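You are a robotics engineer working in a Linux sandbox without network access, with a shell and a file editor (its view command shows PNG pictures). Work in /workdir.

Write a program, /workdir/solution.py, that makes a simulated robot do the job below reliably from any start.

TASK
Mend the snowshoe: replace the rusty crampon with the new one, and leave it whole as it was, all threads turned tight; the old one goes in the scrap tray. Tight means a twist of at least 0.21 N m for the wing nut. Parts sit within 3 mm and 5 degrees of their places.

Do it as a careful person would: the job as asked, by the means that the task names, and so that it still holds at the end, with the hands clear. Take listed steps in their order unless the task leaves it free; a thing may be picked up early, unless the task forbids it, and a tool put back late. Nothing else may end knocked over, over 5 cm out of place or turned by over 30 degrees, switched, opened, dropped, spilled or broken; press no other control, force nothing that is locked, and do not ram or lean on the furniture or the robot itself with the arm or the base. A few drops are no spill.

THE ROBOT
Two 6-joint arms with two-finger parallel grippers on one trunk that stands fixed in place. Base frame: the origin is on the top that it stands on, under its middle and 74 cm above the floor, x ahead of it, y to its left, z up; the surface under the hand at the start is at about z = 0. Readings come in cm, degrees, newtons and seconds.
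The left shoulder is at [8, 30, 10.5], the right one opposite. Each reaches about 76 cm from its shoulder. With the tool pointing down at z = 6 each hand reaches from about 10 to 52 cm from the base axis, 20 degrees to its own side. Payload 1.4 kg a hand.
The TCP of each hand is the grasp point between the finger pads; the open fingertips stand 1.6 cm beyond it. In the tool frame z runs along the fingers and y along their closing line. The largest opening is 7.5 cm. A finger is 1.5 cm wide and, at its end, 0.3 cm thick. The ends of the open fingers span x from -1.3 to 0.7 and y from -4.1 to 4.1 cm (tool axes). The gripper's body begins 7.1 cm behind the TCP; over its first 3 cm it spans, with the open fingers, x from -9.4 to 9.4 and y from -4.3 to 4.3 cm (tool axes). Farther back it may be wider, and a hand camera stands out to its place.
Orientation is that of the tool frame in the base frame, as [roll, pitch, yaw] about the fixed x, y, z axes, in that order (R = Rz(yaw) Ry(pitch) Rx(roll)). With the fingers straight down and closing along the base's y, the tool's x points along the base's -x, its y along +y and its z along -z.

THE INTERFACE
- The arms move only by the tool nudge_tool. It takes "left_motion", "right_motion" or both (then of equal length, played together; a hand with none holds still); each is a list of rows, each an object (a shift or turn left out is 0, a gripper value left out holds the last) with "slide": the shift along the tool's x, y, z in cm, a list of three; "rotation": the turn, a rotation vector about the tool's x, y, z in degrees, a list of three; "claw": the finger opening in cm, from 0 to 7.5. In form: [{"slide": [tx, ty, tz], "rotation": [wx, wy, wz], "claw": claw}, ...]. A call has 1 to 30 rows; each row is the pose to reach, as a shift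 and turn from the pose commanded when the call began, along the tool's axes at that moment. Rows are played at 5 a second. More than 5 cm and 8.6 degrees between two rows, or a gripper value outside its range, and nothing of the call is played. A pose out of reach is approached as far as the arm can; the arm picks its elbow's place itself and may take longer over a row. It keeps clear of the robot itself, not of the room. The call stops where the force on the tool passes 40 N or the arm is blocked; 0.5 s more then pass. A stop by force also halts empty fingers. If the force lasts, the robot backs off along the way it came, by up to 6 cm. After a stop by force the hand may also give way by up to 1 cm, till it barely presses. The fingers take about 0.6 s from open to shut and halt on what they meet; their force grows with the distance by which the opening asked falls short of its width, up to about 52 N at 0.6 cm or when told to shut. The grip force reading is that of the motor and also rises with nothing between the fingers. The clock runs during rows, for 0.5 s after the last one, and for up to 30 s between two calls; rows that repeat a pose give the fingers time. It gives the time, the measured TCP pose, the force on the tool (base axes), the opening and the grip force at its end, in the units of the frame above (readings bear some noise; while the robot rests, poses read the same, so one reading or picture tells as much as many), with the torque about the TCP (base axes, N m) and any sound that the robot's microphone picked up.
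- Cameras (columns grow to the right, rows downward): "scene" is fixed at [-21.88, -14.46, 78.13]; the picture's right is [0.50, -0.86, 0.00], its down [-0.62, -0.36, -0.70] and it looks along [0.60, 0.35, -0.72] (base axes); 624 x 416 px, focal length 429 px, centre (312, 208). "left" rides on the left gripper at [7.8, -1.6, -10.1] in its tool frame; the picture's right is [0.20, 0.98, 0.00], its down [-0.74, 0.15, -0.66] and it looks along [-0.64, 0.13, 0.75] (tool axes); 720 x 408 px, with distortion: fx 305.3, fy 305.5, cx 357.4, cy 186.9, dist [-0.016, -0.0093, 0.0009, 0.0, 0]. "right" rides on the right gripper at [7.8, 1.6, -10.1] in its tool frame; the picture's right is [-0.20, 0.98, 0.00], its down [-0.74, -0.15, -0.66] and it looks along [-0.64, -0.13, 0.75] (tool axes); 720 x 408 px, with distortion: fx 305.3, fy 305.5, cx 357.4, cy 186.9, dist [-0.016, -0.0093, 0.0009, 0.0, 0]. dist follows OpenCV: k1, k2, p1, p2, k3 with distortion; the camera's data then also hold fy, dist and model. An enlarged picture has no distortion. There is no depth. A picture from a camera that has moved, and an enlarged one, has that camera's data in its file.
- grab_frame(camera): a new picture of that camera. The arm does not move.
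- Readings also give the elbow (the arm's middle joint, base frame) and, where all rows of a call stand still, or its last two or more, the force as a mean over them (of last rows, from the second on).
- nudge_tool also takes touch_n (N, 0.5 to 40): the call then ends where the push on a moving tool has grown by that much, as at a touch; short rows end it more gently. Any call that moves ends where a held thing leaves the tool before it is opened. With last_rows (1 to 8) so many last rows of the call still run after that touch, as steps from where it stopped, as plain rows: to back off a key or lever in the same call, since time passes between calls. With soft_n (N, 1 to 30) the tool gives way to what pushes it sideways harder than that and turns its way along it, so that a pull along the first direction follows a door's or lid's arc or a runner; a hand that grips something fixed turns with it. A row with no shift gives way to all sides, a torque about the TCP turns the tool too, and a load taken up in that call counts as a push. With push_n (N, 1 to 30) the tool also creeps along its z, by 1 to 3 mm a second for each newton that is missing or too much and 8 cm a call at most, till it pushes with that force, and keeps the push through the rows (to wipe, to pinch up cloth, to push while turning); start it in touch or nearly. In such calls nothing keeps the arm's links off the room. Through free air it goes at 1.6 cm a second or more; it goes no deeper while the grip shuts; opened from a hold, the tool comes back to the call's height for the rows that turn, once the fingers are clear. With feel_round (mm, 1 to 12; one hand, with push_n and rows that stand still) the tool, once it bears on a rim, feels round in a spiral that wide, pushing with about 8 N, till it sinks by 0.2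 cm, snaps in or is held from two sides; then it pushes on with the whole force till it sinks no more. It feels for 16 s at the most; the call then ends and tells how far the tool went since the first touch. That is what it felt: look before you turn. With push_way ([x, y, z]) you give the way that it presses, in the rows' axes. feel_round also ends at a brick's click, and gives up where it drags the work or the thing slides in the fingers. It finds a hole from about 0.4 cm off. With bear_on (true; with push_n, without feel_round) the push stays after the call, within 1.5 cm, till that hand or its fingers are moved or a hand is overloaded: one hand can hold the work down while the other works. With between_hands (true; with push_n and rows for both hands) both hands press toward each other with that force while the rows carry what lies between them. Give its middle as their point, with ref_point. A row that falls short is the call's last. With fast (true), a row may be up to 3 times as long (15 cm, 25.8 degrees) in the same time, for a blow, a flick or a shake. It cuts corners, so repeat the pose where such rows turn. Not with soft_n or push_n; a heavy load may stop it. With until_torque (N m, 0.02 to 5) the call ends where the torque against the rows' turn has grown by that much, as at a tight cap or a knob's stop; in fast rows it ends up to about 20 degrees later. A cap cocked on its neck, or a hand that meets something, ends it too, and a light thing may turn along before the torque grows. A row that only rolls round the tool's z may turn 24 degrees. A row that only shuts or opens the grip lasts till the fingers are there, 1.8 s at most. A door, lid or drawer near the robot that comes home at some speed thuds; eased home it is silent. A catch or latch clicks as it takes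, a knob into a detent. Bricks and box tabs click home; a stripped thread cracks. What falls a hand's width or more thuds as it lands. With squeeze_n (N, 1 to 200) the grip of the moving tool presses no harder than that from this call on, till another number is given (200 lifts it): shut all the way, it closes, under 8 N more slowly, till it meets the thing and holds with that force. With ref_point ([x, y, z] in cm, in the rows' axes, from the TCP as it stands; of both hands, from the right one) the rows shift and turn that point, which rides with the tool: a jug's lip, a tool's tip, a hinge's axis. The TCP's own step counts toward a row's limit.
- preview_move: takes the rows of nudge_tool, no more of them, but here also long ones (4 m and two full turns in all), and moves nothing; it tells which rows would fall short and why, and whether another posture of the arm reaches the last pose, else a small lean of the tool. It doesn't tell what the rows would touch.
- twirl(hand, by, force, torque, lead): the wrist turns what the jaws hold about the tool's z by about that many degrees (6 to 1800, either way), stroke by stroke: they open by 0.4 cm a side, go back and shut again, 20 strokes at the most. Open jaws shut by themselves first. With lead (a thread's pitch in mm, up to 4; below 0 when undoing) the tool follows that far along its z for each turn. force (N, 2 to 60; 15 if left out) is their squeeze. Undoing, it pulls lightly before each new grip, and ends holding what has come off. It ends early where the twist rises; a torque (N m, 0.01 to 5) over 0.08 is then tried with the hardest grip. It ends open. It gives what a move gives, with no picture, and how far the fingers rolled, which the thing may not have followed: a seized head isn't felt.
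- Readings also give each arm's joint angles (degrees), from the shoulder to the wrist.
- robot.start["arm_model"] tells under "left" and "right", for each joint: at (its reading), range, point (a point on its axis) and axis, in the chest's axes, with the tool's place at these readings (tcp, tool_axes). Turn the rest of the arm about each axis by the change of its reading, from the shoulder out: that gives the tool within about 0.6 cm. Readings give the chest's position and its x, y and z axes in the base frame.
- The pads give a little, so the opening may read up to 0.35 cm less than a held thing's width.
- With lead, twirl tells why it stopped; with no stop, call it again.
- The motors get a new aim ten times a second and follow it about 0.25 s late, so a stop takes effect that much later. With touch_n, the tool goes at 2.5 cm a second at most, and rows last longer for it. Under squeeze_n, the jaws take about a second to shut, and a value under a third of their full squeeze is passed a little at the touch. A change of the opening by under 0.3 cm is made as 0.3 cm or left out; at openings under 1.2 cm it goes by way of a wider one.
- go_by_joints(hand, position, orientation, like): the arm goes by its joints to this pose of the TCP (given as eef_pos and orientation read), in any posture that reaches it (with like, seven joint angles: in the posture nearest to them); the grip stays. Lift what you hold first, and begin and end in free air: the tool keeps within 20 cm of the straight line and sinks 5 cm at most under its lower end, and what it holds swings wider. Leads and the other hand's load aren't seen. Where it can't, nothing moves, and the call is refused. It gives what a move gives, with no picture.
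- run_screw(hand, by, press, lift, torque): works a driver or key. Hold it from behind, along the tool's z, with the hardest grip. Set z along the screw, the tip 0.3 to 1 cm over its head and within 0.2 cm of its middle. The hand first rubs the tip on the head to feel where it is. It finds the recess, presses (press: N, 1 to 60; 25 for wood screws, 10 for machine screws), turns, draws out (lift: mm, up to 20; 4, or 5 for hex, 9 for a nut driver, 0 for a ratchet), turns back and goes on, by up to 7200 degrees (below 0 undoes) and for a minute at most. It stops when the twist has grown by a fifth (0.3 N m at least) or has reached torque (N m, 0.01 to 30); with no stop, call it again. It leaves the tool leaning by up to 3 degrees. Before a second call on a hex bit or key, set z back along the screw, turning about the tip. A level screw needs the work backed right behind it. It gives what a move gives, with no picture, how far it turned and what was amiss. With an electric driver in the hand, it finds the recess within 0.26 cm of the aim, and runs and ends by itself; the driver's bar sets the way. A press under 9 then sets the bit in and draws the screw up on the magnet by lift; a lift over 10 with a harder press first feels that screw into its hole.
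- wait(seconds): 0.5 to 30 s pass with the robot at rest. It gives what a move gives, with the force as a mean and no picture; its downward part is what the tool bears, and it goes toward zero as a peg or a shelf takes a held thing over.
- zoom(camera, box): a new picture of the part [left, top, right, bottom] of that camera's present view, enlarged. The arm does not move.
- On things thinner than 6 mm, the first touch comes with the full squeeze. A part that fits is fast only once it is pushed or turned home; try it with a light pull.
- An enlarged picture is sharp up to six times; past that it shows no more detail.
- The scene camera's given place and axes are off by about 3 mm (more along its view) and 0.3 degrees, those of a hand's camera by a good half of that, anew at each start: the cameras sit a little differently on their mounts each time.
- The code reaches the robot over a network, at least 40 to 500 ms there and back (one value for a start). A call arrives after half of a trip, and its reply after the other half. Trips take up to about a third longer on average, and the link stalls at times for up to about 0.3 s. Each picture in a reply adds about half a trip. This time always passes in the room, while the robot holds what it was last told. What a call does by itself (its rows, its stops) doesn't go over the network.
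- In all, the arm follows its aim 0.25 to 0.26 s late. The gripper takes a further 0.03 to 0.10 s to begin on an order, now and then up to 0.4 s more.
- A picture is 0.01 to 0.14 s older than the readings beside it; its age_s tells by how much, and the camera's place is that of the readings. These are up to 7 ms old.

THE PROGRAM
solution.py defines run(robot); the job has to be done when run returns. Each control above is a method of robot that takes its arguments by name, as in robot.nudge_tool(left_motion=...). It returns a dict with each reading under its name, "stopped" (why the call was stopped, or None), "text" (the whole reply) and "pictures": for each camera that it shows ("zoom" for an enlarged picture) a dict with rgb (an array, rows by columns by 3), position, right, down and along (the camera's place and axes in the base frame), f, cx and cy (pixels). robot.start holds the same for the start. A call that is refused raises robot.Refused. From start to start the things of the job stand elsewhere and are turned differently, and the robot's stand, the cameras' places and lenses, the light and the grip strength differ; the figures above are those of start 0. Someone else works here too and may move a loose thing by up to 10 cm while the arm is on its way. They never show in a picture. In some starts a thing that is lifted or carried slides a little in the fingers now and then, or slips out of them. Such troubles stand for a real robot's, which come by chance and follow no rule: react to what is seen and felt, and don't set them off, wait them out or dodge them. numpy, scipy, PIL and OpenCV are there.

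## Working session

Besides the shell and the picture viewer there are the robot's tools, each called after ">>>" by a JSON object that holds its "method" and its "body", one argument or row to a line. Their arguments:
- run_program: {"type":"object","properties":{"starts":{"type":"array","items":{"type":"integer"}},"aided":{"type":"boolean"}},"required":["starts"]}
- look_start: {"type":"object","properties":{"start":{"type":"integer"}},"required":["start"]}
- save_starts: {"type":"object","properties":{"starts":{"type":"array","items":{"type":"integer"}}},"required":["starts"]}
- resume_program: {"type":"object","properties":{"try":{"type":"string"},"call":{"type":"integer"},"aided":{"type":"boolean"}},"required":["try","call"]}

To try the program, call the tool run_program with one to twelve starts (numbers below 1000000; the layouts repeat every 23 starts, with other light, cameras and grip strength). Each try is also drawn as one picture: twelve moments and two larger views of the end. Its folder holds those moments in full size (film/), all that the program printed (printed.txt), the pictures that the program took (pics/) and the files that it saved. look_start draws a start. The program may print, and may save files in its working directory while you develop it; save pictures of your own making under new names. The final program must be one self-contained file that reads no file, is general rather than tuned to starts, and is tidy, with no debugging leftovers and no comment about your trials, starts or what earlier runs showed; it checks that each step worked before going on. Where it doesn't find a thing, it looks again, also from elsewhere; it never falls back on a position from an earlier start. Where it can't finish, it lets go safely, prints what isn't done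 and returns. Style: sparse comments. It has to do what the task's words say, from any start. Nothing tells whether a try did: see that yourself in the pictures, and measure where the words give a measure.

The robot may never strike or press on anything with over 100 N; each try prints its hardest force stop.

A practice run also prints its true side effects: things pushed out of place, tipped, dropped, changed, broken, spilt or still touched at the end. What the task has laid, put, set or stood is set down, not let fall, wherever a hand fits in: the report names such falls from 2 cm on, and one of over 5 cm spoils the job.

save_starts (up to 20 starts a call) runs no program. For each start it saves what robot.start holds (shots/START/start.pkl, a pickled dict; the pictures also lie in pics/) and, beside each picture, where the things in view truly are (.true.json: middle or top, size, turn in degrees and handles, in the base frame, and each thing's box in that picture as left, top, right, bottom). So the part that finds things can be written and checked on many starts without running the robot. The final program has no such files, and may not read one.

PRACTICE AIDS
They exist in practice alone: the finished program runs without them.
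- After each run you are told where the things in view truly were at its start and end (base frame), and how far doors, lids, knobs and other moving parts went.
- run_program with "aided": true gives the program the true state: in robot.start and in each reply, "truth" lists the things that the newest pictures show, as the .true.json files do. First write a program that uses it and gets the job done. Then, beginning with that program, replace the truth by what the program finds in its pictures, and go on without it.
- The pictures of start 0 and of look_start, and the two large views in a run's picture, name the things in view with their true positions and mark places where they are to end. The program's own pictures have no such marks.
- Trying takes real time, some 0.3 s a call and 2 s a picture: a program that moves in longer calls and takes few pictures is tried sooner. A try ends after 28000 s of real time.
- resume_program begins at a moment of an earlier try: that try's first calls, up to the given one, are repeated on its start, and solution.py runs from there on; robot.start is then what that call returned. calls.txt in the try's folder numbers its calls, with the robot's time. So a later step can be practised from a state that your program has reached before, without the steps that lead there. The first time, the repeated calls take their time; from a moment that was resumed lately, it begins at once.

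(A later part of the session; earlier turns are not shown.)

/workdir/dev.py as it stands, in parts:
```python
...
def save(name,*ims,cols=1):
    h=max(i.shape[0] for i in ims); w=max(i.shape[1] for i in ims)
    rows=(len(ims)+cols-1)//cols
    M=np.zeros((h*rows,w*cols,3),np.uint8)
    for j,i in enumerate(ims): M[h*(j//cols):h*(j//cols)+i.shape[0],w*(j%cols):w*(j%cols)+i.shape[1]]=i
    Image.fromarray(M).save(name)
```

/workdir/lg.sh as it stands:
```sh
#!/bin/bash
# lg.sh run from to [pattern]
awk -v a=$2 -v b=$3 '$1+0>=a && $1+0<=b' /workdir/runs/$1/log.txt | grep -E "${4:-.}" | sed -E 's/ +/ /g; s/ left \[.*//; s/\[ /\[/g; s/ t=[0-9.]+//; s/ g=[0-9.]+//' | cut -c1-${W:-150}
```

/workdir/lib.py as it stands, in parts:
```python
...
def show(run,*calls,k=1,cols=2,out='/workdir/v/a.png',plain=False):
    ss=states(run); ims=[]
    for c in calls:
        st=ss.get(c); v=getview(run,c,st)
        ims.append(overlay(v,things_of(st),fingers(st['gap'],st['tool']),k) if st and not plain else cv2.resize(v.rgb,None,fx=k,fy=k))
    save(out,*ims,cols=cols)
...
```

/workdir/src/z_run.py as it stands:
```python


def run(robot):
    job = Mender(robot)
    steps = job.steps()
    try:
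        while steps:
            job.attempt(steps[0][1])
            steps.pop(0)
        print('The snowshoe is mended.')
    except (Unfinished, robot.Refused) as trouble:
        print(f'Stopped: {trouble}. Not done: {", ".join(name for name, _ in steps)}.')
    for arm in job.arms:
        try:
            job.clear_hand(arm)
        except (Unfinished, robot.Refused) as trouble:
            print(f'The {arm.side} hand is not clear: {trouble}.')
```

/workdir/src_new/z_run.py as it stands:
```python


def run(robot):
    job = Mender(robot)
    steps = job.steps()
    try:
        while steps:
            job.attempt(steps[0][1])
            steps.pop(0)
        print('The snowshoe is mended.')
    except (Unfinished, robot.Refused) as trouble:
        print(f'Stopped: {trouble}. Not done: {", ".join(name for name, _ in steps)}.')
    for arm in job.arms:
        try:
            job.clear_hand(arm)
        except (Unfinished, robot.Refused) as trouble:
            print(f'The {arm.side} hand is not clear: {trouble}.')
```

```bash
cd /workdir && ./lg.sh 021_start236 205 226 | sed -E 's/lag \[([^ ]+ [^ ]+ [^ ]+)[^]]*\]/lag \1/'; echo;  ./lg.sh 021_start242 178 192 | sed -E 's/lag \[([^ ]+ [^ ]+ [^ ]+)[^]]*\]/lag \1/'; grep -n "remove_nut\|park" runs/021_start242/log.txt | head -5; python3 -c "
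from lib import *
import lib
def getview(run,call,st=None):
    from PIL import Image
    fs=sorted(glob.glob(f'/workdir/runs/{run}/pics/*_zoom.json'),key=lambda f:int(f.split('/')[-1].split('_')[0]))
    print(len(fs))
getview('021_start236',0)
show('021_start236',212,221,225,out='v/a.png',cols=3); show('021_start242',182,191,out='v/b.png',cols=2)"
```

```text
 205 . l 1 at [3.61 0.12 4.12] 174 lag 0.07 -0.29 -0.02 F=[1.2, -3.0, 1.2] T=[-0.01, -0.03, 0.01] gap=3.88 roll=88.0 
 206 . l 12 at [3.29 -0.06 4.5 ] -6 lag 0. 0.09 -0.07 F=[1.3, -5.1, 0.3] T=[0.03, 0.02, 0.02] gap=5.0 roll=-76.6 
 207 learn 0.9 [-0.02 0.01 -0.03 0.13 0.4 -0.07]
 207 on stud 0.93 [3.42 0.09 1.36 -0.52 -1.09 -96.41]
 208 . l 2 at [3.34 -0.01 4.14] -6 lag -0. 0.02 -0.06 F=[1.3, -4.1, 1.9] T=[0.03, 0.02, 0.05] gap=3.88 roll=-76.9 
 208 shut wing nut
 209 . l 1 at [3.35 0.18 4.12] -6 lag 0.13 -0.12 -0.08 F=[1.1, -3.9, 1.6] T=[0.1, 0.05, 0.07] gap=2.88 roll=-77.3 
 209 twist 3.4 180.54 15
 210 . l 13 at [3.49 0.15 4.14] 174 lag 0.12 -0.33 -0.03 F=[3.9, -5.5, 2.2] T=[0.02, 0.02, -0.05] gap=2.88 roll=88.0 
 211 . l 3 at [3.46 -0.2 4.61] 174 lag -0.07 -0.03 -0.37 F=[0.5, 0.7, -2.1] T=[-0.05, -0.02, -0.02] gap=2.88 roll=88.0 
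 212 learn 0.84 [-0.01 0.13 0.1 0.12 -0.68 0.08]
 212 on stud 0.3 [3.41 -0.02 2.04 0.01 -0.11 84.75]
 213 . l 3 at [3.41 0.16 4.37] 174 lag 0.21 -0.25 0.2 F=[1.7, -2.1, 0.7] T=[0.01, -0.05, 0.04] gap=2.88 roll=87.8 
 213 release wing nut
 214 . l 1 at [3.43 0.04 4.23] 174 lag 0.11 -0.18 0.06 F=[1.1, -1.6, 1.0] T=[-0.03, 0.0, -0.01] gap=3.88 roll=87.9 
 215 . l 12 at [3.25 0.18 4.46] -6 lag 0.19 -0.05 -0.11 F=[1.8, -4.2, 1.1] T=[0.02, 0.02, 0.03] gap=4.96 roll=-76.9 
 216 learn 0.95 [-0.07 0.04 -0.1 -0.4 0.02 -0.13]
 216 on stud 0.95 [3.41 0.04 1.38 -0.63 0.31 83.93]
 217 . l 2 at [3.24 0.07 4.16] -6 lag 0.13 0.03 -0.05 F=[2.5, -4.1, 1.4] T=[0.01, 0.03, 0.03] gap=3.88 roll=-77.0 
 217 shut wing nut
 218 . l 1 at [3.24 0.07 4.17] -6 lag 0.13 0.03 -0.05 F=[1.0, -2.5, 1.2] T=[0.03, 0.08, -0.01] gap=2.88 roll=-77.0 
 218 twist 3.4 180.2 15
 219 . l 13 at [2.14 0.15 4.23] 175 lag 1.12 0.75 0.02 F=[4.5, -3.3, 4.8] T=[0.11, -0.07, -0.03] gap=0.28 roll=88.0 
 220 . l 3 at [2.17 0.11 4.44] 175 lag 1.11 0.77 -0.56 F=[2.0, 2.6, -2.1] T=[0.08, -0.14, -0.05] gap=0.28 roll=88.0 
 221 learn 0.76 [0.08 0.16 0.07 -0. -1.6 0.64]
 221 on stud 0.51 [3.4 -0.02 1.45 -0.22 -0.04 -84.13]
 222 . l 3 at [2.19 0.15 4.29] 175 lag 1.12 0.74 0.09 F=[4.8, -0.4, 4.4] T=[0.07, -0.02, 0.0] gap=0.28 roll=87.9 
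 222 release wing nut
 223 . l 1 at [3.15 -0.02 4.47] 175 lag 0.32 0.19 0.26 F=[1.1, 0.2, 1.1] T=[0.06, -0.03, -0.03] gap=3.88 roll=87.9 
 224 . l 11 at [3.32 0.1 4.6 ] -5 lag 0.09 -0.05 0.03 F=[0.6, -0.3, -0.2] T=[-0.05, 0.04, 0.04] gap=4.96 roll=-76.3 
 225 learn 0.88 [-0.01 -0.01 -0.08 -0.33 0.1 0.12]
 225 on stud 0.49 [3.41 -0.01 1.49 -0.07 -0.2 -112.4 ]
 226 . l 3 at [3.27 0.04 4.47] -5 lag 0.07 0.03 -0.1 F=[0.8, -3.5, 1.1] T=[0.05, -0.02, 0.06] gap=5.04 roll=-76.5 

 178 learn 0.92 [0.02 0.02 0.05 0.35 -0.19 -0.25]
 178 on stud 0.88 [-3.4 -0.03 1.34 0.21 0.19 105.57]
 179 . l 2 at [-3.35 0.03 3.97] -164 lag 0.07 -0.02 0.43 F=[3.6, -1.9, 4.8] T=[0.02, -0.07, -0.01] gap=2.88 roll=89.2 
 179 release wing nut
 180 . l 1 at [-3.28 -0.12 3.63] -163 lag -0.09 0.04 0.1 F=[1.9, -1.1, 1.4] T=[-0.02, 0.02, 0.02] gap=3.89 roll=89.5 
 181 . l 12 at [-3.59 -0. 4.32] 17 lag 0.09 0.06 -0.07 F=[1.3, -0.6, 0.6] T=[-0.02, 0.01, 0.07] gap=4.98 roll=-75.7 
 182 learn 0.89 [0.01 -0. -0.05 -0.31 0.34 0.28]
 182 on stud 0.91 [-3.37 0.02 1.39 -0.12 0.08 105.63]
 183 . l 2 at [-3.51 -0.13 3.98] 16 lag -0.04 0.09 -0.05 F=[2.8, -1.3, 0.2] T=[-0.01, 0.03, 0.04] gap=3.89 roll=-76.4 
 183 shut wing nut
 184 . l 1 at [-3.51 0.02 4.01] 16 lag 0.06 -0.01 -0.05 F=[2.8, -1.2, 0.4] T=[0.0, -0.03, -0.01] gap=2.88 roll=-76.5 
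 184 twist -3.4 181.47 15
 185 . l 13 at [-3.16 0.09 3.95] -163 lag -0. -0.06 0.14 F=[5.3, -2.6, 2.9] T=[0.05, 0.01, -0.06] gap=2.88 roll=89.7 
 186 . l 3 at [-3.23 0.03 3.93] -163 lag 0.01 0.01 -0.42 F=[0.2, 0.0, -1.3] T=[-0.05, -0.01, -0.05] gap=2.88 roll=89.8 
 187 learn 0.91 [-0. -0.02 0.02 0.42 -0.2 -0.32]
 187 on stud 0.87 [-3.4 -0.03 1.35 -0.38 0.34 -74.68]
 188 . l 2 at [-3.23 0.06 3.92] -163 lag 0.05 -0.02 0.35 F=[3.5, -1.7, 4.3] T=[0.05, 0.01, -0.04] gap=2.88 roll=89.8 
 188 release wing nut
 189 . l 1 at [-3.22 0.06 3.8 ] -163 lag 0.04 -0.02 0.23 F=[2.4, -1.9, 0.7] T=[0.08, 0.06, -0.01] gap=3.89 roll=89.8 
 190 . l 12 at [-3.58 0.02 4.29] 17 lag 0.11 0.04 -0.08 F=[3.9, -3.2, 0.7] T=[0.05, 0.01, 0.07] gap=4.98 roll=-75.5 
 191 learn 0.89 [0.01 0.06 -0.05 -0.23 0.22 0.25]
 191 on stud 0.89 [-3.38 0.01 1.42 0.07 0.02 -75.26]
 192 . l 2 at [-3.52 -0.03 3.96] 15 lag 0.04 0.04 -0.11 F=[2.0, -1.4, 0.4] T=[0.02, 0.01, 0.05] gap=3.89 roll=-77.0 
 192 shut wing nut
46:  26 remove_nut 0
446: 282  !! remove_nut Unfinished('a wing nut does not come off')
450: 283 remove_nut 0
896: 576  !! remove_nut Unfinished('a wing nut does not come off')
900: 577 remove_nut 0
62
```

View /workdir/v/a.png

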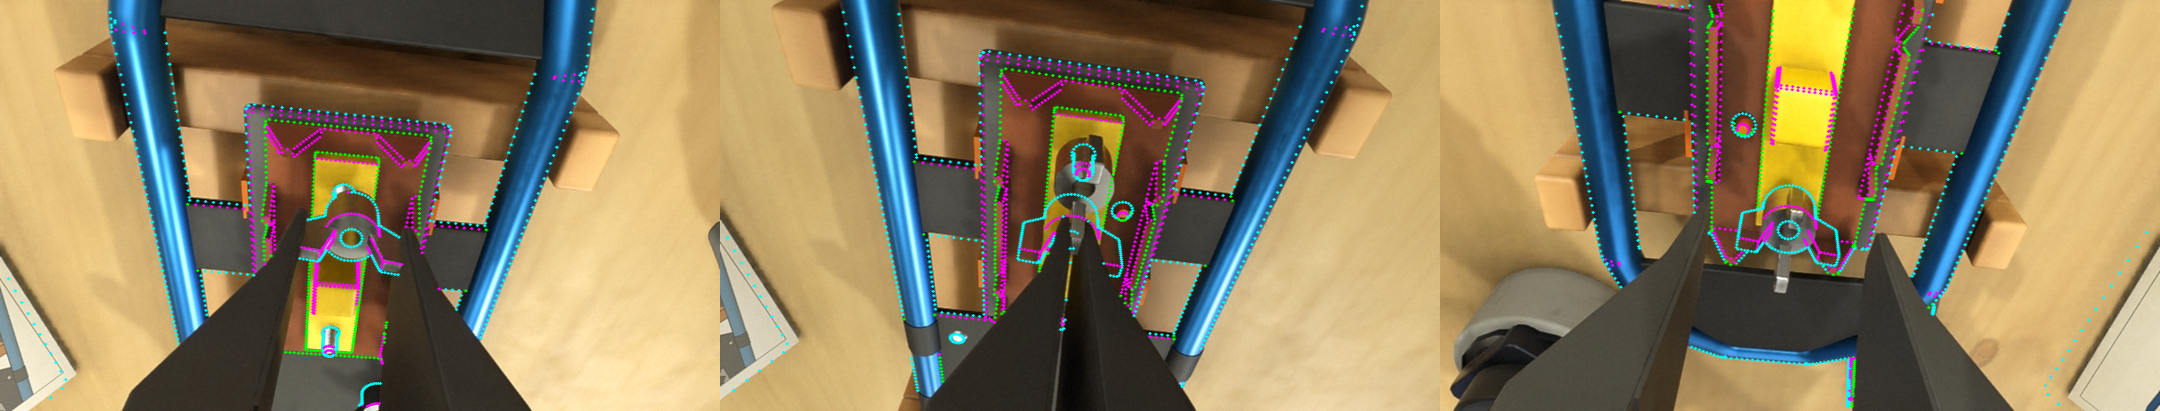

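```bash
cd /workdir && for s in 234 252 230; do a=$(grep -m1 " scrap rusty" runs/021_start$s/log.txt | awk '{print $1}'); echo == $s; W=110 ./lg.sh 021_start$s $a $((a+${N:-22})) "spots|lying|!! see|on table|found|set_down|learn" | head -24; done; grep -A1 -B1 "found scrap" runs/021_start234/log.txt | head -3
```

```text
== 234
 247 spots [([38.5, 52.2, 54.0], 0.42)]
 247 lying 0.51 [38.9 51.96 0.07 -0.03 0.04 57.88]
 247 !! see_on_table Lost('the scrap tray is not where it was')
 249 spots [([35.0, 49.5, 60.0], 0.57), ([37.5, 54.5, 60.0], 0.47)]
 250 lying 0.85 [35.47 50.71 -0.01 0.16 -0.29 59.38]
 250 found scrap tray [35.47 50.7 0. 0. 0. 59.38]
 252 spots [([38.5, 52.2, 60.0], 0.41)]
 252 lying 0.48 [38.72 51.72 0.02 -0. -0.02 57.92]
 252 !! see_on_table Lost('the scrap tray is not where it was')
 254 spots [([35.0, 50.0, 60.0], 0.57), ([37.0, 53.5, 60.0], 0.47)]
 255 lying 0.81 [35.29 50.35 0.16 0.14 -0.14 59.58]
 255 found scrap tray [35.46 50.71 0. 0. 0. 59.58]
 257 spots [([38.5, 52.2, 60.0], 0.41)]
 257 lying 0.48 [38.77 51.69 0.04 -0.02 0.02 57.85]
 257 !! see_on_table Lost('the scrap tray is not where it was')
 259 spots [([35.0, 49.5, 60.0], 0.57), ([37.5, 54.5, 60.0], 0.47)]
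 260 lying 0.87 [35.5 50.77 -0.03 0.15 -0.29 59.35]
 260 found scrap tray [35.47 50.71 0. 0. 0. 59.35]
 262 spots [([37.5, 52.2, 48.0], 0.41)]
 262 lying 0.54 [38.58 51.36 0.06 -0.03 0.03 57.78]
 262 !! see_on_table Lost('the scrap tray is not where it was')
 264 spots [([35.0, 50.0, 60.0], 0.57), ([37.5, 54.5, 60.0], 0.47)]
 265 lying 0.83 [35.34 50.45 0.12 0.12 -0.17 59.54]
 265 found scrap tray [35.46 50.71 0. 0. 0. 59.54]
== 252
 240 spots [([32.8, 56.1, 66.0], 0.42)]
 240 lying 0.49 [32.82 57.23 0.21 -0.08 0.09 72.16]
 240 !! see_on_table Lost('the scrap tray is not where it was')
 242 spots [([30.5, 52.0, 72.0], 0.68), ([31.5, 55.5, 72.0], 0.47)]
 243 lying 0.76 [31.65 54.19 -0.4 0.53 -0.59 72.2 ]
 243 found scrap tray [31.35 53.61 0. 0. 0. 72.2 ]
 245 spots [([32.8, 56.1, 66.0], 0.42)]
 245 lying 0.49 [32.8 57.25 0.17 -0.22 0.16 72.14]
 245 !! see_on_table Lost('the scrap tray is not where it was')
 247 spots [([30.5, 52.0, 72.0], 0.68), ([31.5, 55.5, 72.0], 0.47)]
 248 lying 0.73 [31.82 54.46 -0.58 0.55 -0.72 72.16]
 248 found scrap tray [31.38 53.61 0. 0. 0. 72.16]
 250 spots [([32.9, 55.6, 66.0], 0.42)]
 250 lying 0.61 [32.31 55.34 0.19 -0.17 0.22 71.52]
 250 learn 0.61 [-0.01 -0.04 -0.2 0.24 -0.07 0. ]
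 250 on table scrap tray [32.31 55.35 0. 0. 0. 71.52]
 252 spots [([32.8, 56.8, 72.0], 0.44)]
 252 lying 0.61 [32.5 56.26 -0. -0.3 0.38 71.6 ]
 252 learn 0.61 [-0.02 -0.06 -0.01 0.43 -0.12 -0. ]
 252 on table scrap tray [32.5 56.28 0. 0. 0. 71.6 ]
 252 set_down rusty crampon 0.4
 258 spots [([33.6, 57.0, 72.0], 0.46)]
 258 lying 0.45 [32.8 56.05 1.65 0.24 -0.57 70.1 ]
 258 !! see_on_table Lost('the rusty crampon is not where it was')
== 230
 238 spots [([65.3, 34.8, 60.0], 0.42)]
 238 lying 0.9 [64.78 34.71 -0.06 -0.01 0.49 57.15]
 238 learn 0.9 [-0.07 -0.04 0.04 0.24 -0.4 0. ]
 238 on table scrap tray [64.78 34.76 0. 0. 0. 57.15]
 240 spots [([64.8, 34.3, 54.0], 0.46)]
 240 lying 1.0 [64.72 34.84 0.07 -0.26 -0.42 57.27]
 240 learn 1.0 [0.06 -0. -0.07 0.02 0.48 0. ]
 240 on table scrap tray [64.7 34.83 0. 0. 0. 57.27]
 240 set_down rusty crampon 0.4
 247 spots [([73.5, 21.4, 81.0], 0.56)]
 247 lying 0.48 [73.76 18.79 0.41 -0.07 0.04 -95.3 ]
 247 !! see_on_table Lost('the rusty crampon is not where it was')
 249 spots [([20.0, -13.5, 171.0], 0.37), ([6.5, 21.0, 9.0], 0.36)]
 250 spots [([69.5, 36.5, 153.0], 0.5), ([67.0, 35.5, 54.0], 0.45)]
 251 lying 0.18 [69.49 37.58 -0.57 2.09 -0.62 152.6 ]
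 252 lying 0.25 [67.73 35.47 0.57 -3.67 -6.08 57.11]
 253 lying 0.16 [69.13 35.55 0.17 -1.48 2.91 10.75]
 254 lying 0.23 [66.08 36.22 0.03 -0.06 1.17 77.34]
 256 spots [([20.0, -13.5, 171.0], 0.37), ([20.5, -13.5, 0.0], 0.35)]
 257 spots [([40.0, -44.0, 99.0], 0.39), ([45.5, -42.5, 108.0], 0.36)]
  27   lying 0.82 [35.41 50.57  0.05  0.11 -0.24 59.47]
  27  found scrap tray [35.46 50.69  0.    0.    0.   59.47]
  27 remove_nut 0
```

```bash
cd /workdir && cat >> lib.py <<'E'
def raw(run,call):
    """The picture of a call, by the order of calls.txt."""
    from PIL import Image
    kinds=[l.split()[-1] for l in open(f'/workdir/runs/{run}/calls.txt') if l.strip()]
    n=kinds[:call].count('zoom')-1
    fs=sorted(glob.glob(f'/workdir/runs/{run}/pics/*_zoom.png'),key=lambda f:int(f.split('/')[-1].split('_')[0]))
    return np.array(Image.open(fs[n]).convert('RGB'))
E
python3 -c "
from lib import *
save('v/a.png',*[cv2.resize(raw('021_start%d'%s,c),(600,340)) for s,c in ((234,247),(234,250),(252,240),(252,258),(230,240),(230,247))],cols=3)"
```

```text
(no output)
```

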